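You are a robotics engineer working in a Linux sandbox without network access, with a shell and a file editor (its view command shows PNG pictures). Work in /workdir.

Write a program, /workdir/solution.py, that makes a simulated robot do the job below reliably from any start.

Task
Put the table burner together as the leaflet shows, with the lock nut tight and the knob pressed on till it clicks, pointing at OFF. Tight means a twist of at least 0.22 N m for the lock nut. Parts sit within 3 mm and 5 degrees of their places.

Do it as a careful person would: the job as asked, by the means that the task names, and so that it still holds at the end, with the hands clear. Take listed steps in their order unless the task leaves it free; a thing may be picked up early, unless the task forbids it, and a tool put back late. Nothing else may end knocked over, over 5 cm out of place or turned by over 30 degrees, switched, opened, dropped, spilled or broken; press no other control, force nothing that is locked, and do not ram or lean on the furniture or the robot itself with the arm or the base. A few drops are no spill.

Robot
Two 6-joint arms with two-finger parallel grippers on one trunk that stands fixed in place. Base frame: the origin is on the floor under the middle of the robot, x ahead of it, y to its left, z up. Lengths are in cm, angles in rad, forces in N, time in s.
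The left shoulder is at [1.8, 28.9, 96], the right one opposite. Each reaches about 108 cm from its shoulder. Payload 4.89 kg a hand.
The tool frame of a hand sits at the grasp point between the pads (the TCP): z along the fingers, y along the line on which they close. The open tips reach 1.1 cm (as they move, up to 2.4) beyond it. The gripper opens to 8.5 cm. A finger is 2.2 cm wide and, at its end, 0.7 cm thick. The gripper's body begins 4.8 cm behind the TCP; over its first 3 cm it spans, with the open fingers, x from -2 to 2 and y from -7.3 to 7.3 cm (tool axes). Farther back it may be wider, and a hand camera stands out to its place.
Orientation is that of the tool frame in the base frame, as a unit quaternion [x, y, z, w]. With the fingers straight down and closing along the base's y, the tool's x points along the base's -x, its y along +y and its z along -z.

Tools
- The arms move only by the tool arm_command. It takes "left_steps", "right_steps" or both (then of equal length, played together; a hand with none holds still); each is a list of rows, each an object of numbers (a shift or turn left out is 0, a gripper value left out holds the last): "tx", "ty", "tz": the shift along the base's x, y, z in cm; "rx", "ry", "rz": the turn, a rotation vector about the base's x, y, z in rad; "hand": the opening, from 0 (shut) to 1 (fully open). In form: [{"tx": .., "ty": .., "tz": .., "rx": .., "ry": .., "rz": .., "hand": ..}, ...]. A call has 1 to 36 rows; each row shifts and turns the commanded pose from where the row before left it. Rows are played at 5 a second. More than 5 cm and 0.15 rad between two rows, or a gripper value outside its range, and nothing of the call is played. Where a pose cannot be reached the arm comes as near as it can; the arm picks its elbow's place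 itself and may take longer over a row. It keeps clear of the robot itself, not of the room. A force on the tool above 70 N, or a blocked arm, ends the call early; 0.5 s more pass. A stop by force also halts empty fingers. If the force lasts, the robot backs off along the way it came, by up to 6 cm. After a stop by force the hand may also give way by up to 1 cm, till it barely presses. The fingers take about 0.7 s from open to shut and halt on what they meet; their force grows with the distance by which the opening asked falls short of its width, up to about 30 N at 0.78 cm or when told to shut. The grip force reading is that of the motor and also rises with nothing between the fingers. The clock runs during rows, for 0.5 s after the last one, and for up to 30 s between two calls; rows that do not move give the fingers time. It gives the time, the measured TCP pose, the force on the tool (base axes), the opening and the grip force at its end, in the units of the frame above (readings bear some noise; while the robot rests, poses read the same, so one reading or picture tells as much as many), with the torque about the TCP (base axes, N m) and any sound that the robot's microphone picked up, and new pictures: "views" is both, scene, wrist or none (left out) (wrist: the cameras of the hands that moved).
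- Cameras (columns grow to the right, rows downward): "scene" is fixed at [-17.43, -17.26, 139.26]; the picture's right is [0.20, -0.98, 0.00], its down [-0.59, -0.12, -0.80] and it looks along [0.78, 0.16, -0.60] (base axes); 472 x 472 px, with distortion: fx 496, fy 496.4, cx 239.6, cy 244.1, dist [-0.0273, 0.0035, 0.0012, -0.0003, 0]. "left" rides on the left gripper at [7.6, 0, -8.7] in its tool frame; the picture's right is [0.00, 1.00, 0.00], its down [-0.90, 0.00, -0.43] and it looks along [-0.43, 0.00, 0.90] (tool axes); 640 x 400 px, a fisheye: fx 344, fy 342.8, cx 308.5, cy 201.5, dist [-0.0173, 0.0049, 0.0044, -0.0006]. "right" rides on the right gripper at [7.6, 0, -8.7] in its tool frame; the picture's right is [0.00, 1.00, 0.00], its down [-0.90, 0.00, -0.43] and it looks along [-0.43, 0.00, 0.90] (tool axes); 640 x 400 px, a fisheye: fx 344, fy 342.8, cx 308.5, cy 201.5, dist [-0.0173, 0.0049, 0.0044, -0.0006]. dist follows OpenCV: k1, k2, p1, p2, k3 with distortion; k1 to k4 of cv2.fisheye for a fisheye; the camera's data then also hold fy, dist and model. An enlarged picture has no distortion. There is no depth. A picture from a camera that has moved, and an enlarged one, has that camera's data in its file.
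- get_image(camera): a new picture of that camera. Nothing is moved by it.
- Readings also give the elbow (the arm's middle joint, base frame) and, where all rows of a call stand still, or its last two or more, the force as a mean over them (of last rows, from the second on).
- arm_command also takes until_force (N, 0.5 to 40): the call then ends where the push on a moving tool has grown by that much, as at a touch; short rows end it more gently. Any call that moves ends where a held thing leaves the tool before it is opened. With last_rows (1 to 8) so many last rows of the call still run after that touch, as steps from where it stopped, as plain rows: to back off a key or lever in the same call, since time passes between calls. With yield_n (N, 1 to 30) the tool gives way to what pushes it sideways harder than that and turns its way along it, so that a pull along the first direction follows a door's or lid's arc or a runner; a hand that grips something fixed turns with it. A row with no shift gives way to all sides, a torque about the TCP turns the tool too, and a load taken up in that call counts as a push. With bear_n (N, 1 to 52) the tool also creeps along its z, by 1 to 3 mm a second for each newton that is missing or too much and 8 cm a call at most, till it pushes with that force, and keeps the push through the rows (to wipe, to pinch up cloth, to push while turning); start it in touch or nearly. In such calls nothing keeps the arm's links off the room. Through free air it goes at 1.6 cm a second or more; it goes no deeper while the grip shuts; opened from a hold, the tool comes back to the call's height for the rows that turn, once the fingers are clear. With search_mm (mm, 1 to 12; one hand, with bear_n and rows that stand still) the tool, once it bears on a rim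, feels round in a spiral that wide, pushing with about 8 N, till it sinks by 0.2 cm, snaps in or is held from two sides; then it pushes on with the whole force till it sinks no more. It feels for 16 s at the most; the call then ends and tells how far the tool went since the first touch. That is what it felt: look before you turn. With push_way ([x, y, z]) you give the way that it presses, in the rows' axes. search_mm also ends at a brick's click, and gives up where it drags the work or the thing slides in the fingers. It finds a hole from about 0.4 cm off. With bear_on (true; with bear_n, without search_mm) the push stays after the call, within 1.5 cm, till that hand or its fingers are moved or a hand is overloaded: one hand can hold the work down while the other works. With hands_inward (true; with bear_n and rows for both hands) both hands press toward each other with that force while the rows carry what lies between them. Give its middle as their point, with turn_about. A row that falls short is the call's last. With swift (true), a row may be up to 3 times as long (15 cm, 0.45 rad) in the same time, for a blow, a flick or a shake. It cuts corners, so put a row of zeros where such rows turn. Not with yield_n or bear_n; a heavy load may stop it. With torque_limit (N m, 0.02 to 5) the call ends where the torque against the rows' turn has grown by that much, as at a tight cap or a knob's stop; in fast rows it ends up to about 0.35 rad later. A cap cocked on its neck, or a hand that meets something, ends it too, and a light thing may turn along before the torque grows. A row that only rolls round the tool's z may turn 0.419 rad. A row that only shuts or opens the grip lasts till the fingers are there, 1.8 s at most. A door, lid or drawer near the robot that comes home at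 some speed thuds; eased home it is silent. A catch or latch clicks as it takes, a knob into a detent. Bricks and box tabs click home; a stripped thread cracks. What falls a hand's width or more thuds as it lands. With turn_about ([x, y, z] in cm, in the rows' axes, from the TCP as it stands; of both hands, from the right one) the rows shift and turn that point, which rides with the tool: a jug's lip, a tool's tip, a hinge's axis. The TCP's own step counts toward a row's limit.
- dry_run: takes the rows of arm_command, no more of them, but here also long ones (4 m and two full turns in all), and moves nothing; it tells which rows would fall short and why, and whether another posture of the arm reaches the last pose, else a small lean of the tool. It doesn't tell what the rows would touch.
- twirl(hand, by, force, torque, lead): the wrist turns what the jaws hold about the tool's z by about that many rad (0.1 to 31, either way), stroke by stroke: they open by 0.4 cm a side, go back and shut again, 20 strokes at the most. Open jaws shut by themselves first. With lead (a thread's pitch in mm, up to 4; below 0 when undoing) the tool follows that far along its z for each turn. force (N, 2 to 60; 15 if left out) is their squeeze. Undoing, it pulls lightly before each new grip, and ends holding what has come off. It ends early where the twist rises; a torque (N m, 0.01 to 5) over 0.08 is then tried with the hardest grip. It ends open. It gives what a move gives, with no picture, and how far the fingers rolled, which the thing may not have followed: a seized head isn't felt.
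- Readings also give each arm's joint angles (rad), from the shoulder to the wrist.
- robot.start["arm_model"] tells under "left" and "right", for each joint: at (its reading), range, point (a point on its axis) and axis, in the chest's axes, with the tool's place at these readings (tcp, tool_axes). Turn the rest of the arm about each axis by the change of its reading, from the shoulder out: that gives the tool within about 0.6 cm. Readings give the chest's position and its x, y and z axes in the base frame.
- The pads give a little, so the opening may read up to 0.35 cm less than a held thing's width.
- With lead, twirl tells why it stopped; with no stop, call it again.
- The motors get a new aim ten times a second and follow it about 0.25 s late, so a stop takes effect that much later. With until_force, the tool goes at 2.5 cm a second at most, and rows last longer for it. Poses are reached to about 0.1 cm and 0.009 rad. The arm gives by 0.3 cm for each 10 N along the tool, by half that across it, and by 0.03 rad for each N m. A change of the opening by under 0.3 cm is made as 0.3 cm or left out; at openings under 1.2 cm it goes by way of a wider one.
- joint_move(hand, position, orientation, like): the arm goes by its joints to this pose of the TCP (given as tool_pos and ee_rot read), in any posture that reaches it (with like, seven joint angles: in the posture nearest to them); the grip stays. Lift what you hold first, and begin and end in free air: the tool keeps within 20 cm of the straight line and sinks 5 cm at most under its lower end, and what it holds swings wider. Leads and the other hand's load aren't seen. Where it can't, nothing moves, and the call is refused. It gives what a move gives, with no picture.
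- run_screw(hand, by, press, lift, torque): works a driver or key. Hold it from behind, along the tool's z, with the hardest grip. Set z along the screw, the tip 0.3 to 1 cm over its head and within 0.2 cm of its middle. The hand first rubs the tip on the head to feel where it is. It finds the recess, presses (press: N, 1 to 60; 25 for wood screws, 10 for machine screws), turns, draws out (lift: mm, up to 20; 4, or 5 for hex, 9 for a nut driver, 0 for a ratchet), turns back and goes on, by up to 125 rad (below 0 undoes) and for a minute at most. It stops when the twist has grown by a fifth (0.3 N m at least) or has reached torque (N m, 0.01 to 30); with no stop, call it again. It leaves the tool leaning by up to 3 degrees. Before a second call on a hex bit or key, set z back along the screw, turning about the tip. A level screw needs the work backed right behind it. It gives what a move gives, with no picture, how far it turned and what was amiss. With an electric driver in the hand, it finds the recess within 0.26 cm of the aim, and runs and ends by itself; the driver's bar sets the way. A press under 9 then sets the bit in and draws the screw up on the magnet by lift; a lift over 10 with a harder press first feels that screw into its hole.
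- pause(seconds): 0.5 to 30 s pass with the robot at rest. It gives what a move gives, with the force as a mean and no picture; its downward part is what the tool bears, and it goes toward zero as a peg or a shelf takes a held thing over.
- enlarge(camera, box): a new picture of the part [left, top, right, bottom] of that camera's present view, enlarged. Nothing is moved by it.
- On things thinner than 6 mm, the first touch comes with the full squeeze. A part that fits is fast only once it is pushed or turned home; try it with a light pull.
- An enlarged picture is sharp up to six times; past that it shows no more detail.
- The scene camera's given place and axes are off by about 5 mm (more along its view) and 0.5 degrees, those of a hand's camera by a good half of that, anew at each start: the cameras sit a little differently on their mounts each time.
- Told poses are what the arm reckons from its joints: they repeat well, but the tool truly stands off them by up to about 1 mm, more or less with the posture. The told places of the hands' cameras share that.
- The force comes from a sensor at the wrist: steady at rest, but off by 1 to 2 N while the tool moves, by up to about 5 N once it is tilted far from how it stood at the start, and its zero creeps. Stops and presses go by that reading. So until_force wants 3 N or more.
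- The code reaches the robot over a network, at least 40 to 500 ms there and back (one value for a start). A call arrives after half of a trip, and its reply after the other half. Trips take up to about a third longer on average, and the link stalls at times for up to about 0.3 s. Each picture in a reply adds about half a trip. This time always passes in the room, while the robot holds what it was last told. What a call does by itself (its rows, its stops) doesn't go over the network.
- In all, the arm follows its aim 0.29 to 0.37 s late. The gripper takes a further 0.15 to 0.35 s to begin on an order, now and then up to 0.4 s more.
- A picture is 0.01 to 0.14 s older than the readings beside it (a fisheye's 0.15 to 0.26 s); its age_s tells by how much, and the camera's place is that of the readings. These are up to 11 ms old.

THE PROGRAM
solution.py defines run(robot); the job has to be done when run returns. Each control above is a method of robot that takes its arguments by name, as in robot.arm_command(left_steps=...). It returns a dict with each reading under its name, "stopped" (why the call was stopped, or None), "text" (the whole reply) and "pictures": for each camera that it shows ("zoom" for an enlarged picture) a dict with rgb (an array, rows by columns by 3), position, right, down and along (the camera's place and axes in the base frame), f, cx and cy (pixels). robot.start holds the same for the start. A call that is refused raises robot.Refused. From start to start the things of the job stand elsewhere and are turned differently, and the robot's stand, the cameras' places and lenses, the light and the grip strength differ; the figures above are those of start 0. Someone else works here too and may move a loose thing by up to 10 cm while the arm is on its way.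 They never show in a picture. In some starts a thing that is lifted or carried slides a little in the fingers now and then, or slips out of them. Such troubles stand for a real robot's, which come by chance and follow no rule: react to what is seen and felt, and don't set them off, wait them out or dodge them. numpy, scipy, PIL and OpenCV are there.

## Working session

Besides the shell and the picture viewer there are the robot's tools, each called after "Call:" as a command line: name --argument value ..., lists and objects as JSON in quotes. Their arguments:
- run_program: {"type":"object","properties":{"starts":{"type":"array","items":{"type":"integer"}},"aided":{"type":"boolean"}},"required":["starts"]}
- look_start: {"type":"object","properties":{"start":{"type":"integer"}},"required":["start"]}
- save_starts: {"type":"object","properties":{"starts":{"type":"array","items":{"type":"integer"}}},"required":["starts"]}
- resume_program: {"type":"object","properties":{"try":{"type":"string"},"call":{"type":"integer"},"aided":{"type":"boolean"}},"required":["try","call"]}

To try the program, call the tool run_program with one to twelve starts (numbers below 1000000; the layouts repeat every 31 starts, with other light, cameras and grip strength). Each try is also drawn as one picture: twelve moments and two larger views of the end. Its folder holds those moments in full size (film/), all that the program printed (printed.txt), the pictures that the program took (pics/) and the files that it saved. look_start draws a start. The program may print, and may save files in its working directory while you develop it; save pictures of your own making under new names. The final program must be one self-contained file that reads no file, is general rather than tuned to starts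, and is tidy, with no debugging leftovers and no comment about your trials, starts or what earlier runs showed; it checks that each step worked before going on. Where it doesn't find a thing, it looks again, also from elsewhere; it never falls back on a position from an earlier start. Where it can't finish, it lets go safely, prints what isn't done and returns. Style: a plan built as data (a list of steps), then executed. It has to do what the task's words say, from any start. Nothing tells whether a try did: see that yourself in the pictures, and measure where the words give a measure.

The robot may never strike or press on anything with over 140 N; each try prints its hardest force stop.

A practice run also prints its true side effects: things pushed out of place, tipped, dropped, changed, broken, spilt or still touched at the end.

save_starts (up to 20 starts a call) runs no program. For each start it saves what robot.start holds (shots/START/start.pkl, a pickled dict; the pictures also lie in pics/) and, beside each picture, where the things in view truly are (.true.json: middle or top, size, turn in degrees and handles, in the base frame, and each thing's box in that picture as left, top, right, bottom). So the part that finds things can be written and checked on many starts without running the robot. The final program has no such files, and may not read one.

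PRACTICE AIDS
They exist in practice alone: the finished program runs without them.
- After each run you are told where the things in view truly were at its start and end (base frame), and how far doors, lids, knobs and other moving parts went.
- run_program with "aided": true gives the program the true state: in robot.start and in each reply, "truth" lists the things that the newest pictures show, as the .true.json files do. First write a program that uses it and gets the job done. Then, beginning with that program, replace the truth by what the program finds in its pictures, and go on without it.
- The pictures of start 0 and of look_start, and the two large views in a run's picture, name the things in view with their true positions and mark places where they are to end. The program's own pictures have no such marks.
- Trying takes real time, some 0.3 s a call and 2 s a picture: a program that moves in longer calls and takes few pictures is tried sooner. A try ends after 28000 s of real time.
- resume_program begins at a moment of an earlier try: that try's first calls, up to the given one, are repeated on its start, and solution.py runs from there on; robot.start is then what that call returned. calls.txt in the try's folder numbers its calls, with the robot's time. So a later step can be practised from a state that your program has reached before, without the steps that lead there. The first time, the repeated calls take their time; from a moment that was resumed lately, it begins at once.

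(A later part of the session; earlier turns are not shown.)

```bash
cd /workdir; for d in runs/026_*; do echo "## $d"; sed -n '/STEP 7/,$p' $d/log.txt | grep "track gas\|26.0\|search_mm\|pressed\|torque_limit\|confirm\|TROUBLE\|track body" | sed 's/change.*match/match/; s/stopped in row.*//; s/colour.*TRUE/TRUE/' | cut -c1-200 | tail -9; done
```

```text
## runs/026_start1
[46 94s] track body at [56.49 -4.17 80.  ] lean 0.1 head 1.8 match 0.90 TRUE', [56.5, -5.4, 78.8], [74.0, 83.6], 2.0, 0)
[47 94s] track gas knob at [ 56.92 -16.95  82.46] lean 0.4 head 1.9 match 0.88 TRUE', [56.9, -17.0, 83.6], [82.4, 84.8], 2.0, 0)
[50 98s] track gas knob at [ 56.9  -16.96  82.25] lean 0.2 head 1.6 match 0.87 TRUE', [56.9, -17.0, 83.4], [82.2, 84.5], 2.0, 0)
[53 106s]     arm_command 10 {'until_force': 26.0}  [56.9, -16.95, 83.22] F [-2.6, 0.0, 22.1] M [0.06, 0.08, 0.03] w 3.24 27.40 heard: snap
[54 106s] track gas knob at [ 56.89 -16.96  80.23] lean 0.1 head 1.8 match 0.88 TRUE', [56.9, -17.0, 81.4], [80.2, 82.5], 1.0, 0)
[54 106s] pressed True 1.15 0.88
[58 113s] track gas knob at [ 56.92 -16.94  80.21] lean 0.1 head 1.8 match 0.89 TRUE', [56.9, -17.0, 81.4], [80.2, 82.5], 1.0, 0)
[60 117s] track gas knob at [ 56.91 -16.95  80.21] lean 0.1 head 1.8 match 0.92 TRUE', [56.9, -17.0, 81.4], [80.2, 82.5], 1.0, 0)
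[60 117s] confirm gas knob [ 0.02  0.02 -0.01  0.09  0.05 -0.39] 0.92
## runs/026_start11
[49 92s] track body at [55.6  -3.49 80.03] lean 0.1 head -1.2 match 0.94 TRUE', [55.6, -4.7, 78.8], [74.0, 83.6], -1.0, 0)
[50 92s] track gas knob at [ 55.28 -16.31  82.51] lean 0.4 head -1.2 match 0.90 TRUE', [55.3, -16.3, 83.6], [82.5, 84.8], -1.0, 0)
[53 97s] track gas knob at [ 55.29 -16.35  82.24] lean 0.3 head -1.3 match 0.90 TRUE', [55.3, -16.3, 83.3], [82.2, 84.5], -1.0, 0)
[56 104s]     arm_command 10 {'until_force': 26.0}  [55.35, -16.3, 83.39] F [0.2, 0.5, 18.8] M [-0.07, 0.07, 0.01] w 3.39 35.90 heard: snap
[57 104s] track gas knob at [ 55.3  -16.31  80.26] lean 0.1 head -1.3 match 0.86 TRUE', [55.4, -16.3, 81.4], [80.2, 82.5], -1.0, 0)
[57 104s] pressed True -90.81 0.86
[61 113s] track gas knob at [ 55.32 -16.3   80.23] lean 0.2 head -1.3 match 0.89 TRUE', [55.4, -16.3, 81.4], [80.2, 82.5], -1.0, 0)
[63 116s] track gas knob at [ 55.33 -16.32  80.24] lean 0.1 head -1.3 match 0.94 TRUE', [55.4, -16.3, 81.4], [80.2, 82.5], -1.0, 0)
[63 116s] confirm gas knob [0.06 0.02 0.01 0.03 0.04 0.02] 0.94
## runs/026_start15
[48 98s] track gas knob at [ 57.16 -17.64  82.34] lean 0.3 head 3.0 match 0.88 TRUE', [57.2, -17.7, 83.6], [82.4, 84.7], 6.0, 0)
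[51 103s] track gas knob at [ 57.1  -17.63  82.14] lean 0.3 head 3.0 match 0.88 TRUE', [57.1, -17.7, 83.4], [82.2, 84.5], 3.0, 0)
[54 115s]     arm_command 2 {'bear_n': 10, 'search_mm': 4, 'push_way': [0, 0, -1]}  [57.32, -17.53, 83.52] F [0.5, -0.1, 0.9] M [0.02, 0.09, 0.01] w 3.25 43.00 the right tool went since the first touc
[55 118s]     arm_command 10 {'until_force': 26.0}  [57.3, -17.57, 83.39] F [0.0, -0.1, 0.2] M [-0.05, -0.02, 0.01] w 3.25 43.10 heard: snap | 
[56 118s] track gas knob at [ 57.25 -17.53  80.12] lean 0.2 head 2.9 match 0.86 TRUE', [57.3, -17.6, 81.4], [80.2, 82.5], 5.0, 0)
[56 118s] pressed True 4.93 0.86
[60 124s] track gas knob at [ 57.26 -17.54  80.13] lean 0.1 head 2.9 match 0.89 TRUE', [57.3, -17.6, 81.4], [80.2, 82.5], 5.0, 0)
[62 128s] track gas knob at [ 57.28 -17.54  80.17] lean 0.0 head 2.9 match 0.93 TRUE', [57.3, -17.6, 81.4], [80.2, 82.5], 5.0, 0)
[62 128s] confirm gas knob [ 0.16  0.07  0.04 -0.04  0.02  1.67] 0.93
## runs/026_start18
[42 87s] track body at [57.93 -5.85 80.01] lean 0.1 head 1.6 match 0.91 TRUE', [58.0, -7.0, 78.8], [74.0, 83.6], 1.0, 0)
[43 87s] track gas knob at [ 58.32 -18.6   82.32] lean 0.3 head 1.4 match 0.86 TRUE', [58.3, -18.6, 83.5], [82.3, 84.6], 2.0, 0)
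[46 92s] track gas knob at [ 58.43 -18.7   82.23] lean 0.3 head 1.5 match 0.86 TRUE', [58.4, -18.6, 83.4], [82.2, 84.5], 0.0, 0)
[49 100s]     arm_command 10 {'until_force': 26.0}  [58.4, -18.58, 83.03] F [-2.7, 0.6, 19.9] M [0.0, 0.08, 0.0] w 3.25 27.80 heard: snap
[50 100s] track gas knob at [ 58.32 -18.64  80.22] lean 0.1 head 1.5 match 0.84 TRUE', [58.3, -18.6, 81.4], [80.2, 82.5], 0.0, 0)
[50 100s] pressed True -0.11 0.84
[54 107s] track gas knob at [ 58.31 -18.63  80.22] lean 0.1 head 1.5 match 0.86 TRUE', [58.3, -18.6, 81.4], [80.2, 82.5], 0.0, 0)
[56 110s] track gas knob at [ 58.35 -18.62  80.22] lean 0.1 head 1.5 match 0.94 TRUE', [58.3, -18.6, 81.4], [80.2, 82.5], 0.0, 0)
[56 110s] confirm gas knob [ 0.    0.03  0.    0.04  0.03 -1.62] 0.94
## runs/026_start22
[44 88s] track body at [57.   -3.76 80.01] lean 0.0 head -1.6 match 0.87 TRUE', [57.0, -5.0, 78.8], [74.0, 83.6], -1.0, 0)
[45 88s] track gas knob at [ 56.61 -16.48  82.47] lean 0.5 head -1.5 match 0.88 TRUE', [56.6, -16.5, 83.6], [82.4, 84.8], 0.0, 0)
[48 92s] track gas knob at [ 56.68 -16.65  82.18] lean 0.1 head -1.6 match 0.87 TRUE', [56.7, -16.6, 83.3], [82.2, 84.5], -5.0, 0)
[51 100s]     arm_command 10 {'until_force': 26.0}  [56.72, -16.55, 83.31] F [-3.8, -1.7, 21.5] M [-0.07, 0.06, 0.02] w 3.23 30.70 heard: snap
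[52 100s] track gas knob at [ 56.66 -16.58  80.23] lean 0.1 head -1.6 match 0.86 TRUE', [56.7, -16.6, 81.4], [80.2, 82.5], -2.0, 0)
[52 100s] pressed True -1.72 0.86
[56 106s] track gas knob at [ 56.66 -16.57  80.23] lean 0.1 head -1.6 match 0.88 TRUE', [56.7, -16.6, 81.4], [80.2, 82.5], -2.0, 0)
[58 110s] track gas knob at [ 56.67 -16.55  80.23] lean 0.1 head -1.6 match 0.93 TRUE', [56.7, -16.6, 81.4], [80.2, 82.5], -2.0, 0)
[58 110s] confirm gas knob [ 0.04  0.04  0.01  0.1  -0.01 -0.07] 0.93
## runs/026_start24
[48 89s] track gas knob at [ 57.56 -20.25  82.15] lean 0.3 head 0.8 match 0.84 TRUE', [57.6, -20.2, 83.3], [82.2, 84.5], 1.0, 0)
[48 89s] track gas knob at [ 57.56 -20.25  82.15] lean 0.2 head 0.8 match 0.84 TRUE', [57.6, -20.2, 83.3], [82.2, 84.5], 1.0, 0)
[51 96s]     arm_command 10 {'until_force': 26.0}  [57.74, -20.18, 83.06] F [-3.6, -0.6, 18.8] M [-0.11, -0.05, 0.02] w 3.24 27.00 
[52 96s] track gas knob at [ 57.6  -20.21  80.26] lean 0.2 head 0.3 match 0.86 TRUE', [57.7, -20.2, 81.4], [80.3, 82.6], -1.0, 0)
[52 96s] pressed False -1.03 0.86
[57 108s]     arm_command 18 {'until_force': 26.0}  [57.65, -20.24, 84.88] F [0.1, 0.6, 1.9] M [-0.01, 0.0, 0.0] w 0.00 22.00 heard: snap | 
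[60 112s] track gas knob at [ 57.55 -20.23  80.16] lean 0.1 head 0.3 match 0.87 TRUE', [57.6, -20.2, 81.4], [80.2, 82.5], -1.0, 0)
[62 115s] track gas knob at [ 57.55 -20.21  80.16] lean 0.2 head 0.3 match 0.91 TRUE', [57.6, -20.2, 81.4], [80.2, 82.5], -1.0, 0)
[62 115s] confirm gas knob [-0.04  0.02  0.    0.09  0.09 -1.52] 0.91
## runs/026_start29
[51 92s] track body at [56.95 -5.95 79.97] lean 0.0 head -2.6 match 0.92 TRUE', [57.0, -7.1, 78.8], [74.0, 83.6], -3.0, 0)
[52 92s] track gas knob at [ 56.42 -18.71  82.47] lean 0.2 head -2.3 match 0.90 TRUE', [56.5, -18.6, 83.6], [82.5, 84.8], -2.0, 0)
[55 96s] track gas knob at [ 56.44 -18.73  82.17] lean 0.4 head -2.9 match 0.90 TRUE', [56.5, -18.6, 83.3], [82.2, 84.5], -6.0, 0)
[58 103s]     arm_command 10 {'until_force': 26.0}  [56.49, -18.68, 83.01] F [-1.8, -1.1, 19.3] M [0.04, 0.04, 0.0] w 3.24 33.00 heard: snap
[59 103s] track gas knob at [ 56.38 -18.71  80.18] lean 0.1 head -2.7 match 0.89 TRUE', [56.4, -18.6, 81.4], [80.2, 82.5], -2.0, 0)
[59 103s] pressed True -2.52 0.89
[63 110s] track gas knob at [ 56.37 -18.69  80.2 ] lean 0.1 head -2.7 match 0.92 TRUE', [56.4, -18.6, 81.4], [80.2, 82.5], -2.0, 0)
[65 113s] track gas knob at [ 56.39 -18.7   80.19] lean 0.1 head -2.7 match 0.94 TRUE', [56.4, -18.6, 81.4], [80.2, 82.5], -2.0, 0)
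[65 113s] confirm gas knob [-0.01  0.02 -0.01  0.1   0.01  0.3 ] 0.94
## runs/026_start3
[50 101s] track body at [56.89 -2.51 79.97] lean 0.1 head 4.2 match 0.91 TRUE', [56.9, -3.7, 78.8], [74.0, 83.6], 4.0, 0)
[51 101s] track gas knob at [ 57.71 -15.28  82.42] lean 0.3 head 4.3 match 0.86 TRUE', [57.8, -15.3, 83.6], [82.4, 84.7], 5.0, 0)
[54 105s] track gas knob at [ 57.69 -15.32  82.11] lean 0.2 head 4.1 match 0.88 TRUE', [57.8, -15.3, 83.3], [82.1, 84.4], 5.0, 0)
[57 113s]     arm_command 10 {'until_force': 26.0}  [57.89, -15.2, 83.19] F [-5.7, -2.0, 20.6] M [-0.09, 0.18, 0.0] w 3.41 30.40 heard: snap
[58 113s] track gas knob at [ 57.79 -15.26  80.19] lean 0.2 head 4.2 match 0.78 TRUE', [57.9, -15.2, 81.4], [80.2, 82.5], 5.0, 0)
[58 113s] pressed True 93.24 0.78
[62 122s] track gas knob at [ 57.83 -15.24  80.18] lean 0.1 head 4.2 match 0.89 TRUE', [57.9, -15.2, 81.4], [80.2, 82.5], 5.0, 0)
[64 126s] track gas knob at [ 57.81 -15.25  80.16] lean 0.1 head 4.2 match 0.95 TRUE', [57.9, -15.2, 81.4], [80.2, 82.5], 5.0, 0)
[64 126s] confirm gas knob [ 0.06  0.02 -0.01 -0.01  0.01  0.3 ] 0.95
## runs/026_start5
[46 91s] track body at [57.66 -5.04 80.  ] lean 0.1 head 2.0 match 0.92 TRUE', [57.7, -6.2, 78.8], [74.0, 83.6], 2.0, 0)
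[47 91s] track gas knob at [ 58.09 -17.85  82.42] lean 0.3 head 1.9 match 0.87 TRUE', [58.1, -17.8, 83.6], [82.4, 84.7], 6.0, 0)
[50 95s] track gas knob at [ 58.11 -17.81  82.22] lean 0.4 head 2.3 match 0.89 TRUE', [58.1, -17.7, 83.4], [82.2, 84.5], 3.0, 0)
[53 102s]     arm_command 10 {'until_force': 26.0}  [58.17, -17.77, 83.06] F [-1.2, -2.3, 18.8] M [-0.08, 0.08, 0.03] w 3.24 24.60 heard: snap
[54 102s] track gas knob at [ 58.12 -17.82  80.24] lean 0.1 head 2.0 match 0.87 TRUE', [58.1, -17.8, 81.4], [80.2, 82.5], 2.0, 0)
[54 102s] pressed True 1.83 0.87
[58 108s] track gas knob at [ 58.11 -17.81  80.24] lean 0.1 head 2.0 match 0.88 TRUE', [58.1, -17.8, 81.4], [80.2, 82.5], 2.0, 0)
[60 111s] track gas knob at [ 58.13 -17.79  80.25] lean 0.1 head 2.0 match 0.93 TRUE', [58.1, -17.8, 81.4], [80.2, 82.5], 2.0, 0)
[60 111s] confirm gas knob [0.04 0.02 0.05 0.08 0.03 0.11] 0.93
## runs/026_start9
[62 153s] track body at [56.29 -5.18 79.99] lean 0.2 head 3.4 match 0.88 TRUE', [56.2, -6.4, 78.8], [74.0, 83.6], 4.0, 0)
[63 153s] track gas knob at [ 57.08 -17.97  82.36] lean 0.1 head 3.3 match 0.89 TRUE', [57.0, -17.9, 83.5], [82.4, 84.7], 7.0, 0)
[66 158s] track gas knob at [ 56.96 -17.91  82.26] lean 0.1 head 3.5 match 0.87 TRUE', [56.9, -17.9, 83.4], [82.2, 84.6], -1.0, 0)
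[69 167s]     arm_command 10 {'until_force': 26.0}  [57.05, -17.92, 83.25] F [-5.9, -2.6, 24.3] M [0.02, 0.05, 0.02] w 3.25 40.40 heard: snap
[70 167s] track gas knob at [ 57.03 -17.9   80.21] lean 0.1 head 3.4 match 0.87 TRUE', [57.0, -17.9, 81.4], [80.2, 82.5], 2.0, 0)
[70 167s] pressed True 2.18 0.87
[74 176s] track gas knob at [ 57.03 -17.91  80.23] lean 0.2 head 3.4 match 0.88 TRUE', [57.0, -17.9, 81.4], [80.2, 82.5], 2.0, 0)
[76 180s] track gas knob at [ 57.07 -17.9   80.22] lean 0.1 head 3.4 match 0.90 TRUE', [57.0, -17.9, 81.4], [80.2, 82.5], 2.0, 0)
[76 180s] confirm gas knob [ 0.03  0.03  0.02  0.02  0.05 -1.17] 0.90
```

```bash
cd /workdir; ls; ls src work; wc -l src/*; cat work/build.sh
```

```text
pics
runs
shots
solution.py
src
src_v1
src_v2
src_v3
src_v4
start0
work
src:
a_geometry.py
b_vision.py
c_arm.py
d_plan.py
e_bench.py
f_job.py

work:
_ab.py
a.png
b.png
build.sh
debug.py
dev.py
e1.py
e2.py
e3.py
e4.py
ed.py
lib.py
m1.py
m2.py
m3.py
m4.py
m5.py
m6.py
mid.py
mont.py
o0.txt
o1.txt
sh.sh
sheet.py
sheet0.png
sheet1.png
sheet2.png
stat.py
stuck.pkl
sum.py
t1.py
t2.py
t3.py
t4.py
t_f1.py
t_f2.py
t_g.py
t_knob.py
t_off.py
t_stand.py
t_sup.py
t_sup2.py
t_sup3.py
t_v.py
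t_x.py
t_y.py
vis0.py
  338 src/a_geometry.py
  390 src/b_vision.py
  143 src/c_arm.py
  119 src/d_plan.py
  229 src/e_bench.py
  372 src/f_job.py
 1591 total
#!/bin/sh
# build.sh [final | state.pkl | -] [drop config]
cd /workdir; cat src/[a-z]_*.py > solution.py
if [ "$1" != final ]; then cat work/debug.py >> solution.py; fi
case "$1" in *.pkl) python3 -c "
import base64,pickle,sys
b=open('$1','rb').read(); print('resume at call',pickle.loads(b)['call'])
open('solution.py','a').write('_RESUME = %r\n'%base64.b64encode(b))";; esac
if [ -n "$2" ]; then echo "_DROP = $2" >> solution.py; fi
python3 -c "import ast;ast.parse(open('/workdir/solution.py').read())" && wc -l solution.py
```

```bash
cd /workdir; cat src/a_geometry.py src/b_vision.py
```

```text
"""Puts the table burner together with the right hand, guided by that hand's camera.

Lengths are in cm, angles in degrees unless named otherwise, poses are 4 x 4 matrices.
"""
from dataclasses import dataclass, replace
from functools import partial
from itertools import islice, product

import cv2
import numpy as np
from scipy.ndimage import maximum_filter, minimum_filter
from scipy.optimize import least_squares
from scipy.spatial.transform import Rotation

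# ---------------------------------------------------------------------------------------------
# Poses
# ---------------------------------------------------------------------------------------------

DOWN = np.diag([-1.0, 1.0, -1.0, 1.0])


def shift(x=0.0, y=0.0, z=0.0):
    pose = np.eye(4)
    pose[:3, 3] = x, y, z
    return pose


def turn(axis, degrees):
    pose = np.eye(4)
    pose[:3, :3] = Rotation.from_euler(axis, degrees, degrees=True).as_matrix()
    return pose


def twist(values):
    """The pose(s) of a shift followed by a rotation vector in degrees."""
    values = np.asarray(values, float)
    pose = np.tile(np.eye(4), values.shape[:-1] + (1, 1))
    pose[..., :3, :3] = Rotation.from_rotvec(np.radians(values[..., 3:])).as_matrix()
    pose[..., :3, 3] = values[..., :3]
    return pose


def untwist(pose):
    return np.r_[pose[:3, 3], np.degrees(Rotation.from_matrix(pose[:3, :3]).as_rotvec())]


def inverse(pose):
    return np.linalg.inv(pose)


def varied(pose, frame, values):
    """The pose(s) after a twist that is given in the axes of the frame."""
    return frame @ twist(values) @ (inverse(frame) @ pose)


def apply(pose, points):
    return np.asarray(points, float) @ np.swapaxes(pose[..., :3, :3], -1, -2) + (
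        pose[:3, 3] if pose.ndim == 2 else pose[:, None, :3, 3])


def place(pose):
    return pose[:3, 3].copy()


def moved_to(pose, point):
    return shift(*(np.asarray(point) - place(pose))) @ pose


def heading(pose):
    return np.degrees(np.arctan2(pose[1, 0], pose[0, 0]))


def lean(pose):
    return np.degrees(np.arccos(np.clip(pose[2, 2], -1, 1)))


def yaw(tool):
    """How far a hand is turned about the upright, within the span that the wrist covers."""
    return (np.degrees(np.arctan2(-tool[0, 1], tool[1, 1])) + 155) % 360 - 155


def between(start, goal, share):
    """A tool pose on the way between two, turning only within the wrist's span."""
    first, last = (turn("z", -yaw(pose)) @ moved_to(pose, (0, 0, 0)) for pose in (start, goal))
    tilted = first @ twist(untwist(inverse(first) @ last) * share)
    turned = turn("z", yaw(start) + share * (yaw(goal) - yaw(start))) @ tilted
    return moved_to(turned, place(start) + share * (place(goal) - place(start)))


def raised(pose, height):
    return shift(z=max(0.0, height - pose[2, 3])) @ pose


def apart(a, b):
    """The level distance between two poses."""
    return float(np.linalg.norm(a[:2, 3] - b[:2, 3]))


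# ---------------------------------------------------------------------------------------------
# Shapes: the edges that show in a picture and the solid that hides them
# ---------------------------------------------------------------------------------------------

def circle(radius, z, count=None, centre=(0.0, 0.0)):
    """Edge samples of a level circle, each a point and a tangent."""
    angle = np.linspace(0, 2 * np.pi, count or int(36 + 9 * radius), endpoint=False)
    cos, sin, zero = np.cos(angle), np.sin(angle), np.zeros_like(angle)
    return np.c_[centre[0] + radius * cos, centre[1] + radius * sin, zero + z, -sin, cos, zero]


def line(start, end, gap=0.2):
    start, end = np.array(start, float), np.array(end, float)
    length = np.linalg.norm(end - start)
    count = max(2, round(length / gap))
    margin = min(0.3, 0.15 / length)
    points = start + np.linspace(margin, 1 - margin, count)[:, None] * (end - start)
    return np.c_[points, np.tile((end - start) / length, (count, 1))]


def loop(corners, gap=0.2):
    return np.vstack([line(a, b, gap) for a, b in zip(corners, corners[1:] + corners[:1])])


def rectangle(x, y, z):
    return [(x, y, z), (-x, y, z), (-x, -y, z), (x, -y, z)]


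def carried(pose, edges):
    return np.c_[apply(pose, edges[:, :3]), edges[:, 3:] @ pose[:3, :3].T]


class Section:
    """A polygon in a plane that tells how far points lie outside it, up to 4 cm."""
    GRID, BORDER = 0.02, 200

    def __init__(self, corners):
        corners = np.array(corners, float)
        self.low = corners.min(0) - self.GRID * self.BORDER
        cells = np.round((corners - self.low) / self.GRID).astype(np.int32)
        mask = np.zeros(cells.max(0)[::-1] + self.BORDER, np.uint8)
        cv2.fillPoly(mask, [cells], 1)
        outside, inside = (cv2.distanceTransform(part, cv2.DIST_L2, 5) for part in (1 - mask, mask))
        self.field = (outside - inside) * self.GRID

    def distance(self, a, b):
        column = np.clip(np.round((a - self.low[0]) / self.GRID), 0, self.field.shape[1] - 1)
        row = np.clip(np.round((b - self.low[1]) / self.GRID), 0, self.field.shape[0] - 1)
        return self.field[row.astype(int), column.astype(int)]


def box_distance(points, middle, half):
    return (np.abs(points - middle) - half).max(-1)


def resting(shape, pose):
    """The shape's pose when it is turned like this and stands on the origin."""
    pose = moved_to(pose, (0, 0, 0)) @ shift(*-shape.middle)
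    return shift(z=-apply(pose, shape.skin)[:, 2].min()) @ pose


class Round:
    """A turned part, by its profile of (radius, height) corners; its origin is under its middle.

    Like every part it has `edges` to fit, `core` points at which its colour shows, `skin` points on its surface,
    an `axis` that is upright when it lies flat, and the `lies` in which it can be put down, each with its drawback.
    """
    symmetric = True
    axis = 2

    def __init__(self, profile, rims, colour, core):
        self.section = Section([(r if r else -0.5, z) for r, z in profile])
        self.radius, self.height = np.max(profile, axis=0)
        self.reversible = {(r, round(self.height - z, 2)) for r, z in profile} == set(profile)
        self.edges = np.vstack([circle(*profile[index]) for index in rims])
        self.colour = colour
        self.core = np.vstack([circle(r, z, 9)[:, :3] for r, z in core])
        self.middle = np.array([0.0, 0.0, self.height / 2])
        outline = np.vstack([profile, loop([(r, z, 0) for r, z in profile], 1.0)[::2, :2]])
        self.skin = np.vstack([circle(r, z, int(8 + 5 * r))[:, :3] for r, z in outline])
        self.lies = [(resting(self, turn("y", roll)), (10 + 5 * self.radius) * (roll != 0)) for roll in (0, 90, -90)]

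    def distance(self, points):
        return self.section.distance(np.hypot(points[..., 0], points[..., 1]), points[..., 2])


class Support:
    """An L-shaped pan support; its origin is under its leg and its arm points along x."""
    symmetric = reversible = False
    axis = 1
    colour = "black"
    HALF = 0.6
    OUTLINE = [(-1.0, 0.0), (-1.0, 6.9), (-0.85, 7.25), (-0.5, 7.4), (5.7, 7.4), (5.8, 7.3), (5.8, 6.5),
               (5.7, 6.42), (1.35, 5.75), (1.0, 5.35), (1.0, 0.0)]

    def __init__(self):
        self.section = Section(self.OUTLINE)
        faces = [[(x, y, z) for x, z in self.OUTLINE] for y in (-self.HALF, self.HALF)]
        across = [line((x, -self.HALF, z), (x, self.HALF, z), 0.05)
                  for x, z in [(-1.0, 0.0), (1.0, 0.0), (5.77, 7.37)]]
        self.edges = np.vstack([loop(face, 0.25) for face in faces] + across)
        self.core = np.array([(x, 0.0, 6.9) for x in np.linspace(0, 5.2, 7)]
                             + [(0.0, 0.0, z) for z in np.linspace(2.0, 6.0, 6)])
        self.middle = np.array([1.6, 0.0, 4.9])
        self.skin = np.vstack(faces + [loop(face, 0.7)[:, :3] for face in faces])
        self.radius, self.height = 5.6, 7.4
        self.lies = [(resting(self, turn(axis, angle)), drawback)
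                     for axis, angle, drawback in [("x", 90, 0), ("x", -90, 0), ("y", 53, 0), ("y", -90, 25)]]

    def distance(self, points):
        return np.maximum(np.abs(points[..., 1]) - self.HALF, self.section.distance(points[..., 0], points[..., 2]))


class Block:
    """The drying block; its origin is on the table under the middle of its row of slots."""
    symmetric = False
    colour = "wood"
    SLOTS = [shift(-0.1, y, 0.5) @ turn("y", 3.0) for y in (6.6, 2.2, -2.2, -6.6)]

    def __init__(self):
        boxes = [loop(rectangle(3.0, 8.8, z), 0.4) for z in (0.0, 2.4)]
        self.edges = carried(shift(1.1), np.vstack(boxes))
        self.core = np.array([(x, y, 2.4) for x in (-1.4, 1.0, 3.4) for y in (-8.2, -4.4, 0.0, 4.4, 8.2)])
        self.middle = np.array([1.1, 0.0, 1.2])
        self.radius, self.height = 10.5, 2.4

    def distance(self, points):
        return box_distance(points, self.middle, (3.0, 8.8, 1.2))


class Body:
    """The burner body; its origin is on its top plate under the stem, and OFF lies along y."""
    symmetric = False
    colour = "black"
    HEIGHT = 6.0
    SPINDLE = shift(0.0, -12.82, 0.0)
    SOCKET_TOP = 1.8
    SOCKETS = [turn("z", angle) @ shift(10.5) @ turn("z", 180) for angle in (135, -135, 45, -45)]
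    BOSS = [(-0.5, -0.5), (2.97, -0.5), (2.97, 0.63), (2.8, 0.8), (0.9, 0.8), (0.9, 2.2), (0.7, 2.4),
            (0.7, 3.45), (0.55, 3.6), (-0.5, 3.6)]
    BOXES = [((0, -2.5, -3.0), (11.5, 13.5, 3.0)), ((0, -12.82, 0.68), (0.3, 0.3, 0.69)), ((0, 12, -3), (7, 1.5, 0.8))]

    def __init__(self):
        self.section = Section(self.BOSS)
        outer, inner = (1.452, 1.052), (1.035, 0.635)
        socket = np.vstack([loop(rectangle(*outer, self.SOCKET_TOP)), loop(rectangle(*inner, self.SOCKET_TOP), 0.3),
                            loop(rectangle(*outer, 0.0), 0.3)]
                           + [line((x, y, 0.0), (x, y, z), 0.4) for x, y, z in rectangle(*outer, self.SOCKET_TOP)])
        self.edges = np.vstack([carried(pose, socket) for pose in self.SOCKETS]
                               + [circle(2.8, 0.8), circle(0.55, 3.6, 20),
                                  circle(0.9, 0.13, 30, self.SPINDLE[:2, 3])])
        self.core = np.vstack([apply(pose, rectangle(1.2, 0.8, self.SOCKET_TOP)) for pose in self.SOCKETS])
        self.middle = np.zeros(3)
        self.radius, self.height = 12.0, 3.6

    def distance(self, points):
        x, y, z = np.abs(points[..., 0]), np.abs(points[..., 1]), points[..., 2]
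        along, across = np.abs((x + y) * 0.5 ** 0.5 - 10.5), np.abs(x - y) * 0.5 ** 0.5
        sockets = np.maximum(np.abs(np.maximum(along - 1.245, across - 0.845)) - 0.21, np.abs(z - 0.9) - 0.9)
        return np.min([sockets, self.section.distance(np.hypot(x, y), z)]
                      + [box_distance(points, *box) for box in self.BOXES], axis=0)


def fingertip(width):
    """How far the fingertips reach beyond the TCP at this opening."""
    return 2.42 - 5.715 * (1 - np.sqrt(1 - ((width / 2 - 0.62) / 5.715) ** 2))


class Gripper:
    """The hand at one opening, in the tool's frame."""

    def __init__(self, width):
        self.half, self.tip = width / 2, fingertip(width)
        finger = [(x, self.half + y, self.tip - back) for x in np.linspace(-1.1, 1.1, 5)
                  for y, back in [(0, 0), (0.7, 0), (0, 1.0), (1.35, 0.7), (1.35, 2.0), (1.4, 3.7)]]
        link = [(x, min(self.half + y, 7.3), self.tip - back) for x in (-2, 0, 2)
                for y, back in [(2.4, 4.2), (4.5, 7), (6, 9)]]
        camera = [(x, y, -7.0) for x in (6.0, 8.0, 10.0) for y in (0, 2.5)]
        half = np.array(finger + link + camera)
        self.skin = np.vstack([half, half * (1, -1, 1)] + [circle(5.2, z, 16)[:, :3] for z in (-7.2, -10.0)])

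    def hides(self, points):
        x, y, back = np.abs(points[..., 0]), np.abs(points[..., 1]) - self.half, self.tip - points[..., 2]
        finger = (x < 1.2) & (y > -0.05) & (y < 1.5) & (back > -0.1)
        inner = np.maximum(-0.1 - 0.8 * np.maximum(back - 4.8, 0), 0.5 - self.half)
        link = (x < 2.1) & (back > 3.7) & (y > inner) & (y < np.minimum(2.4 + 0.8 * (back - 3.7), 6.5))
        return finger | link | ((x < 3.7) & (y + self.half < 4.4) & (points[..., 2] < -7.0))


SHAPES = {
    "body": Body(),
    "block": Block(),
    "pan support": Support(),
    "drip dish": Round([(3.07, 0), (3.07, 0.25), (7.7, 0.6), (8.0, 0.8), (8.0, 1.4), (8.31, 1.4), (8.31, 0.6),
                        (7.9, 0.25), (4.0, 0)], [1, 4, 5], "blue", [(4.5, 0.35), (6.5, 0.5)]),
    "burner base": Round([(0.94, 0), (0.94, 0.5), (4.91, 0.5), (4.91, 1.9), (5.0, 2.0), (5.41, 2.0), (5.41, 0.3),
                          (5.1, 0)], [1, 2, 4, 5, 6], "grey", [(2.0, 0.3), (4.2, 0.3)]),
    "lock nut": Round([(0.95, 0), (0.95, 1.2), (1.53, 1.2), (1.59, 1.1), (1.59, 0.1), (1.53, 0)],
                      [0, 1, 2, 4], "orange", [(1.25, 0.95), (1.3, 0.4)]),
    "small flame crown": Round([(0.75, 0.1), (0.75, 1.2), (1.3, 1.2), (1.3, 1.9), (1.4, 2.0), (1.9, 2.0), (1.9, 0.4),
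                                (1.6, 0), (0.85, 0)], [0, 1, 3, 4, 5, 6], "brass", [(1.6, 1.6), (1.3, 0.6)]),
    "small enamel disc": Round([(0, 0), (0, 1.5), (1.9, 1.5), (2.1, 1.3), (2.1, 0.62), (1.22, 0.62), (1.22, 0.1),
                                (1.13, 0)], [2, 3, 4, 7], "black", [(0.8, 0.5), (1.7, 1.05)]),
    "large flame crown": Round([(3.6, 0), (3.6, 2.0), (3.7, 2.1), (5.6, 2.1), (5.6, 0.7), (4.8, 0.7), (4.8, 0)],
                               [0, 2, 3, 4, 6], "brass", [(4.2, 0.7), (5.1, 1.6)]),
    "enamel ring": Round([(3.0, 0), (3.0, 1.3), (3.2, 1.5), (5.5, 1.5), (5.7, 1.3), (5.7, 0.6), (3.48, 0.6),
                          (3.48, 0)], [0, 1, 2, 3, 4, 5, 7], "black", [(3.5, 1.0), (5.2, 1.05)]),
    "gas knob": Round([(0, 0), (0, 2.3), (1.3, 2.3), (1.5, 2.1), (1.6, 0.6), (1.8, 0.4), (1.8, 0)],
                      [2, 3, 5, 6], "black", [(1.1, 1.8), (1.35, 0.5)]),
}
BODY, BLOCK, KNOB, SUPPORT = (SHAPES[name] for name in ("body", "block", "gas knob", "pan support"))


@dataclass(eq=False)
class Thing:
    """A shape at a pose, with how well the last picture bore that out (0 to 1)."""
    shape: object
    pose: np.ndarray
    match: float = 0.0

    def middle(self):
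        return apply(self.pose, self.shape.middle)

    def skin(self):
        return apply(self.pose, self.shape.skin)

    def distance(self, points):
        return self.shape.distance(apply(inverse(self.pose), points))

    def turned_over(self):
        return replace(self, pose=self.pose @ shift(z=self.shape.height) @ turn("x", 180))

    def laid_flat(self, table):
        """The thing as it would lie flat on the table, after the least turn."""
        axis = self.pose[:3, self.shape.axis]
        level = np.eye(4)
        level[:3, :3] = Rotation.align_vectors([(0, 0, np.copysign(1, axis[2]))], [axis])[0].as_matrix()
        return replace(self, pose=shift(*self.middle()[:2], table) @ resting(self.shape, level @ self.pose))


# ---------------------------------------------------------------------------------------------
< truncated lines 340-461 >
...ong each normal."""
        offsets = np.arange(-reach - 1, reach + 1.01, 0.5)
        profile = 0
        for aside in (-1.5, 0, 1.5):
            at = pixels[:, None] + offsets[:, None] * normals[:, None] + aside * (normals[:, None, ::-1] * (1, -1))
            at = at.astype(np.float32)
            profile = profile + cv2.remap(self.image, at[..., 0], at[..., 1], cv2.INTER_LINEAR,
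                                          borderMode=cv2.BORDER_REPLICATE) / 3
        slope = np.sqrt(np.square(profile[:, 2:] - profile[:, :-2]).mean(2))
        before, here, after = slope[:, :-2], slope[:, 1:-1], slope[:, 2:]
        peak = (here > before) & (here >= after)
        fine = 0.25 * (before - after) / np.minimum(before - 2 * here + after, -1e-6) * peak
        return offsets[2:-2] + fine, peak * edge_strength(here / (profile[:, 2:-2].mean(2) + 25))


class Change:
    """What differs between two views from the same place."""

    def __init__(self, before, after):
        self.before, self.after = before, after
        image = before.image * np.median(after.image / (before.image + 1e-3), axis=(0, 1))
        self.low, self.high = (spread(image, np.ones((3, 3))) for spread in (cv2.erode, cv2.dilate))

    def at(self, points):
        """Whether the picture has changed in the direction of each point, or does not show it."""
        pixels, cells = self.after.project(points), self.before.cells(self.before.project(points))
        value = self.after.image[self.after.cells(pixels)]
        excess = np.maximum(self.low[cells] - value, value - self.high[cells]).max(-1)
        return (excess > 6 + 0.12 * value.mean(-1)) | ~self.after.inside(pixels)

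    def places(self, ground, shape):
        """The points of the ground at which the shape may have turned up, the likeliest first."""
        points = ground + (0, 0, 0.5)
        pixels, depth = self.after.project(points), np.linalg.norm(points - place(self.after.camera), axis=-1)
        changed = self.at(points) & self.after.inside(pixels) & in_work_area(points)
        signs = changed * (0.5 + 0.5 * self.after.has_colour(shape.colour, points))
        share = cv2.blur(signs, (int(1.8 * shape.radius / PITCH),) * 2)
        while share.max() > 0.04:
            best = np.unravel_index(share.argmax(), share.shape)
            aside = np.linalg.norm(pixels - pixels[best], axis=-1) / self.after.scale(ground[best])
            share[aside < 2.0 + shape.radius] = 0
            yield ground[aside < PITCH][depth[aside < PITCH].argmin()]


def in_work_area(points):
    return np.all((points[..., :2] > WORK_AREA[0]) & (points[..., :2] < WORK_AREA[1]), axis=-1)


def edge_strength(contrast):
    return np.clip((contrast - 0.012) / 0.035, 0, 1)


def visible_edges(view, thing, others):
    edges = thing.shape.edges
    return edges[view.sees(apply(thing.pose, edges[:, :3]), [thing] + list(others))]


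def colour_share(view, thing, others=()):
    """The share of the thing's visible bulk that has its colour."""
    points = apply(thing.pose, thing.shape.core)
    points = points[view.sees(points, others)]
    if len(points) < 3:
        return 0.0
    return float(view.has_colour(thing.shape.colour, points).mean())


def refine(views, thing, spread, others=(), frame=None, start=None, widths=(4, 2, 1.2, 0.8), mount_spread=None):
    """Fits the thing's pose, and if asked the camera's mount, to the edges in the views.

    `spread` is how far the pose may differ from the thing's, along and about the axes of `frame`
    (its own, if left out). Returns the fitted thing and the change of the mount.
    """
    frame = thing.pose if frame is None else frame
    prior = np.r_[spread, np.zeros(6) if mount_spread is None else mount_spread]
    free = np.flatnonzero(prior)
    stiffness = np.diag(prior[free] ** -2.0)
    state = np.r_[np.zeros(6) if start is None else start, np.zeros(6)]
    shown = [visible_edges(view, replace(thing, pose=varied(thing.pose, frame, state[:6])), others) for view in views]
    sights = [(view, edges) for view, edges in zip(views, shown) if len(edges)]
    if sum(map(len, shown)) < 12:
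        return replace(thing, match=0.0), np.eye(4)

    def pixels(values, ahead=0.0):
        pose = varied(thing.pose, frame, values[:6])
        return [view.lens.project(apply(inverse(view.camera @ twist(values[6:])) @ pose,
                                        edges[:, :3] + ahead * edges[:, 3:])) for view, edges in sights]

    for width in widths:
        now = pixels(state)
        normals = [(b - a)[:, ::-1] * (1, -1) for a, b in zip(now, pixels(state, 0.02))]
        normals = [n / (np.linalg.norm(n, axis=1, keepdims=True) + 1e-12) for n in normals]
        found = [view.crossings(p, n, int(3 * width) + 1) for (view, _), p, n in zip(sights, now, normals)]
        offset, strength = (np.vstack(part) for part in zip(*found))
        slopes = np.array([((np.vstack(pixels(state + 1e-3 * np.eye(12)[i])) - np.vstack(now))
                            * np.vstack(normals)).sum(1) / 1e-3 for i in free]).T
        step = np.zeros(len(free))
        for _ in range(8):
            pull = strength * np.exp(-0.5 * ((offset - (slopes @ step)[:, None]) / width) ** 2)
            total = pull.sum(1)
            aim, weight = (pull * offset).sum(1) / (total + 1e-9), total / (total + 0.2) / (2 + width)
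            step = np.linalg.solve(slopes.T @ (slopes * weight[:, None]) + stiffness,
                                   slopes.T @ (weight * aim) - stiffness @ state[free])
        state[free] += step
    close = np.sqrt(strength) * np.exp(-0.5 * ((offset - (slopes @ step)[:, None]) / 1.3) ** 2)
    return Thing(thing.shape, varied(thing.pose, frame, state[:6]), float(close.max(1).mean())), twist(state[6:])


def joint_score(views, poses, edges, tolerance):
    """How well each view's own edges fit it at each of the poses, on average."""
    return np.mean([view.edge_score(poses, shown, tolerance) for view, shown in zip(views, edges)], axis=0)


def track(views, thing, spread, others=(), frame=None):
    """Finds the thing near its pose: tries many poses within the spread and refines the best."""
    spread, frame = np.array(spread, float), thing.pose if frame is None else frame
    edges = [visible_edges(view, thing, others) for view in views]
    if min(map(len, edges)) < 12:
        return replace(thing, match=0.0)
    edges = [shown[::max(1, len(shown) // 120)] for shown in edges]
    random = np.random.default_rng(0)
    sway = max(spread[:3].max(), np.radians(spread[3:].max()) * thing.shape.radius)
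    tolerance = np.clip(views[0].scale(thing.middle()) * sway / 12, 1, 7)
    trials = random.normal(size=(3000, 6)) * spread * random.uniform(0.2, 1.2, (3000, 1))
    starts = [np.zeros(6)]
    score = joint_score(views, varied(thing.pose, frame, trials), edges, tolerance)
    for _ in range(4):
        best = trials[score.argmax()]
        nearby = best + random.normal(size=(300, 6)) * spread / 6
        starts.append(nearby[joint_score(views, varied(thing.pose, frame, nearby), edges, tolerance).argmax()])
        score[np.linalg.norm((trials - best) / np.maximum(spread, 1e-9), axis=1) < 0.6] = 0
    widths = (1.5 * tolerance + 1, tolerance / 2 + 1, 1.5, 1.0)
    fits = [refine(views, thing, spread, others, frame, start, widths)[0] for start in starts]
    best = max(fits, key=lambda fit: fit.match)
    start = untwist(inverse(frame) @ best.pose @ inverse(thing.pose) @ frame)
    return refine(views, thing, spread, others, frame, start, (1.2, 0.8))[0]


def standing(shape, height, view, headings=(0.0,)):
    """Upright poses at this height all over the work area near the camera, one batch for each heading."""
    pitch = 0.3 if shape.symmetric else 0.6
    spots = np.stack(np.meshgrid(*(np.arange(*ends, pitch) for ends in zip(*WORK_AREA)), height), -1).reshape(-1, 3)
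    spots = spots[(np.linalg.norm(spots - place(view.camera), axis=1) < 50) & view.inside(view.project(spots))]
    for angle in headings:
        poses = np.tile(turn("z", angle), (len(spots), 1, 1))
        poses[:, :3, 3] = spots
        yield poses


def relief(things, table, centre, cells):
    """A grid of points around the centre that lie on top of the table and of the things."""
    steps, rises = np.arange(-cells, cells + 1) * PITCH, np.arange(0, 14, 0.1)
    grid = np.stack(np.meshgrid(centre[0] + steps, centre[1] + steps, table, indexing="ij"), -1)[:, :, 0]
    ground = grid.copy()
    for thing in things:
        near = np.linalg.norm((grid - thing.middle())[..., :2], axis=-1) < 1.7 * thing.shape.radius
        solid = thing.distance(grid[near][:, None] + rises[:, None] * (0, 0, 1)) < 0.02
        ground[near, 2] = np.maximum(ground[near, 2], table + (solid * rises).max(1, initial=0))
    return ground


def fallen(shape, things, table, centre, reach):
    """Poses in which the shape can have come to rest near the centre, on the table or on the things."""
    cells, border = int(reach / PITCH), int(shape.radius / PITCH) + 3
    ground = relief(things, table, centre, cells + border)
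    windows = np.lib.stride_tricks.sliding_window_view(ground[..., 2].astype(np.float32), (2 * cells + 1,) * 2)
    spots = ground[border:-border, border:-border] * (1, 1, 0)
    rolls, nods = (range(0, 360, 10), [0]) if shape.symmetric else (range(0, 360, 15), range(-90, 91, 15))
    tilts = np.array([[turn("y", nod) @ turn("x", roll) @ shift(*-shape.middle) for nod in nods] for roll in rolls])
    for angle in range(0, 180 if shape.symmetric else 360, 12):
        turns = turn("z", angle) @ tilts
        levels = np.empty(turns.shape[:2] + spots.shape[:2], np.float32)
        for index in np.ndindex(turns.shape[:2]):
            skin = apply(turns[index], shape.skin).astype(np.float32)
            row, column = np.round(skin[:, :2] / PITCH).astype(int).T + border
            levels[index] = (windows[row, column] - skin[:, 2, None, None]).max(0)
        stable = levels <= minimum_filter(levels, (3, 3, 1, 1), mode=("wrap", "nearest", "nearest", "nearest")) + 0.1
        for index in zip(*np.nonzero(stable.any((2, 3)))):
            poses = np.tile(turns[index], (stable[index].sum(), 1, 1))
            poses[:, :3, 3] += spots[stable[index]] + levels[index][stable[index]][:, None] * (0, 0, 1)
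            yield poses


def search(views, shape, batches, spread, others=(), count=3, least=0.3, sign=None):
    """The poses that fit the views best, out of batches that each share one orientation.

    `sign` tells at which points there is a sign of the thing, by default its colour in the first view;
    poses with less than the `least` share of that are passed over.
    """
    sign = sign or partial(views[0].has_colour, shape.colour)
    found, scores, tolerance = [], [], None
    for poses in batches:
        poses = poses[sign(apply(poses, shape.core[::4])).mean(1) >= 0.6 * least]
        share = sign(apply(poses, shape.core)).mean(1)
        poses, share = poses[share >= least], share[share >= least]
        if len(poses):
            tolerance = tolerance or views[0].scale(place(poses[len(poses) // 2])) * spread[0] / 2.5
            edges = [exposed_edges(shape, poses[0], view.camera[:3, 2]) for view in views]
            found.append(poses)
            scores.append(joint_score(views, poses, edges, tolerance) * (0.7 + 0.3 * share))
    if not found:
        return []
    best = np.argsort(-np.concatenate(scores))[:6000]
    poses, scores, things = np.vstack(found)[best], np.concatenate(scores)[best], []
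    corners = apply(poses, [(0, 0, -1), (0, 0, 3)] if shape.symmetric else shape.core[[6, 7]])
    if shape is not BODY:
        scores *= views[0].sees(apply(poses, [shape.middle])[:, 0], ())
    while len(things) < count and scores.max() > 0.15:
        best = scores.argmax()
        scores[np.linalg.norm(corners - corners[best], axis=-1).max(1) < 1.2] = 0
        widths = np.geomspace(min(2 * tolerance, 10), 1, 4)
        thing = refine(views, Thing(shape, poses[best]), spread, others, widths=widths)[0]
        seen = max(len(visible_edges(view, thing, others)) for view in views) / len(shape.edges)
        trust = (0.7 + 0.3 * sign(apply(thing.pose, shape.core)).mean()) * min(1.0, seen / 0.4)
        things.append(replace(thing, match=thing.match * trust))
    return sorted(things, key=lambda thing: -thing.match)


def exposed_edges(shape, pose, sight):
    """Some fifty samples of the edges that the shape does not hide from this line of sight."""
    edges = shape.edges[::max(1, len(shape.edges) // 90)]
    rays = edges[:, None, :3] - np.arange(0.1, 2.5, 0.15)[:, None] * (sight @ pose[:3, :3])
    return edges[shape.distance(rays).min(1) > -0.03]


def calibrate(views, body):
    """The body and the change of the camera's mount that agree with all the views."""
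    fits = [track([view], body, (0.8, 0.8, 0.8, 1.0, 1.0, 1.5)) for view in views]
    pairs = [(view, fit) for view, fit in zip(views, fits) if fit.match > 0.5]
    if len(pairs) < 4:
        return replace(body, match=0.0), np.eye(4)

    def misfit(values):
        pose, mount = body.pose @ twist(values[:6]), twist(values[6:])
        gaps = [apply(view.camera @ mount @ inverse(view.camera) @ fit.pose, body.shape.core)
                - apply(pose, body.shape.core) for view, fit in pairs]
        return np.r_[np.ravel(gaps), 0.02 * values]

    values = least_squares(misfit, np.zeros(12), loss="soft_l1", f_scale=0.1).x
    mount = twist(values[6:])
    for view in views:
        view.camera = view.camera @ mount
    body, rest = refine(views, replace(body, pose=body.pose @ twist(values[:6])), (0.5, 0.5, 0.5, 0.3, 0.3, 1.0),
                        widths=(3, 1.5, 1.0, 0.8), mount_spread=(0.3, 0.3, 0.3, 0.5, 0.5, 0.5))
    return body, mount @ rest


def marked(view, knob):
    """The knob, turned so that its y axis runs along its white mark."""
    along = np.linspace(0.3, 1.1, 17)

    def light(poses, across):
        x, y = np.meshgrid(across, along)
        points = np.c_[x.ravel(), y.ravel(), np.full(x.size, knob.shape.height)]
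        at = view.project(apply(poses, points)).astype(np.float32).reshape(-1, len(across), 2)
        values = cv2.remap(view.image.mean(2), at[..., 0], at[..., 1], cv2.INTER_LINEAR)
        return values.reshape(poses.shape[:-2] + x.shape)

    poses = np.array([knob.pose @ turn("z", angle) for angle in range(0, 360, 2)])
    values = light(poses, (-0.25, 0.0, 0.25))
    stripe = np.median(values[..., 1] - np.maximum(values[..., 0], values[..., 2]), axis=1)
    if stripe.max() < 8:
        return replace(knob, match=0.0)
    pose, across = poses[stripe.argmax()], np.linspace(-0.25, 0.25, 51)
    values = light(pose, across)
    low, high = np.median(values, axis=1, keepdims=True), values.max(1, keepdims=True)
    weights = np.clip((values - low) / (high - low + 1e-6) - 0.3, 0, 0.4) + 1e-9
    slope = np.polyfit(along, weights @ across / weights.sum(1), 1)[0]
    return replace(knob, pose=pose @ turn("z", -np.degrees(np.arctan(slope))))
```

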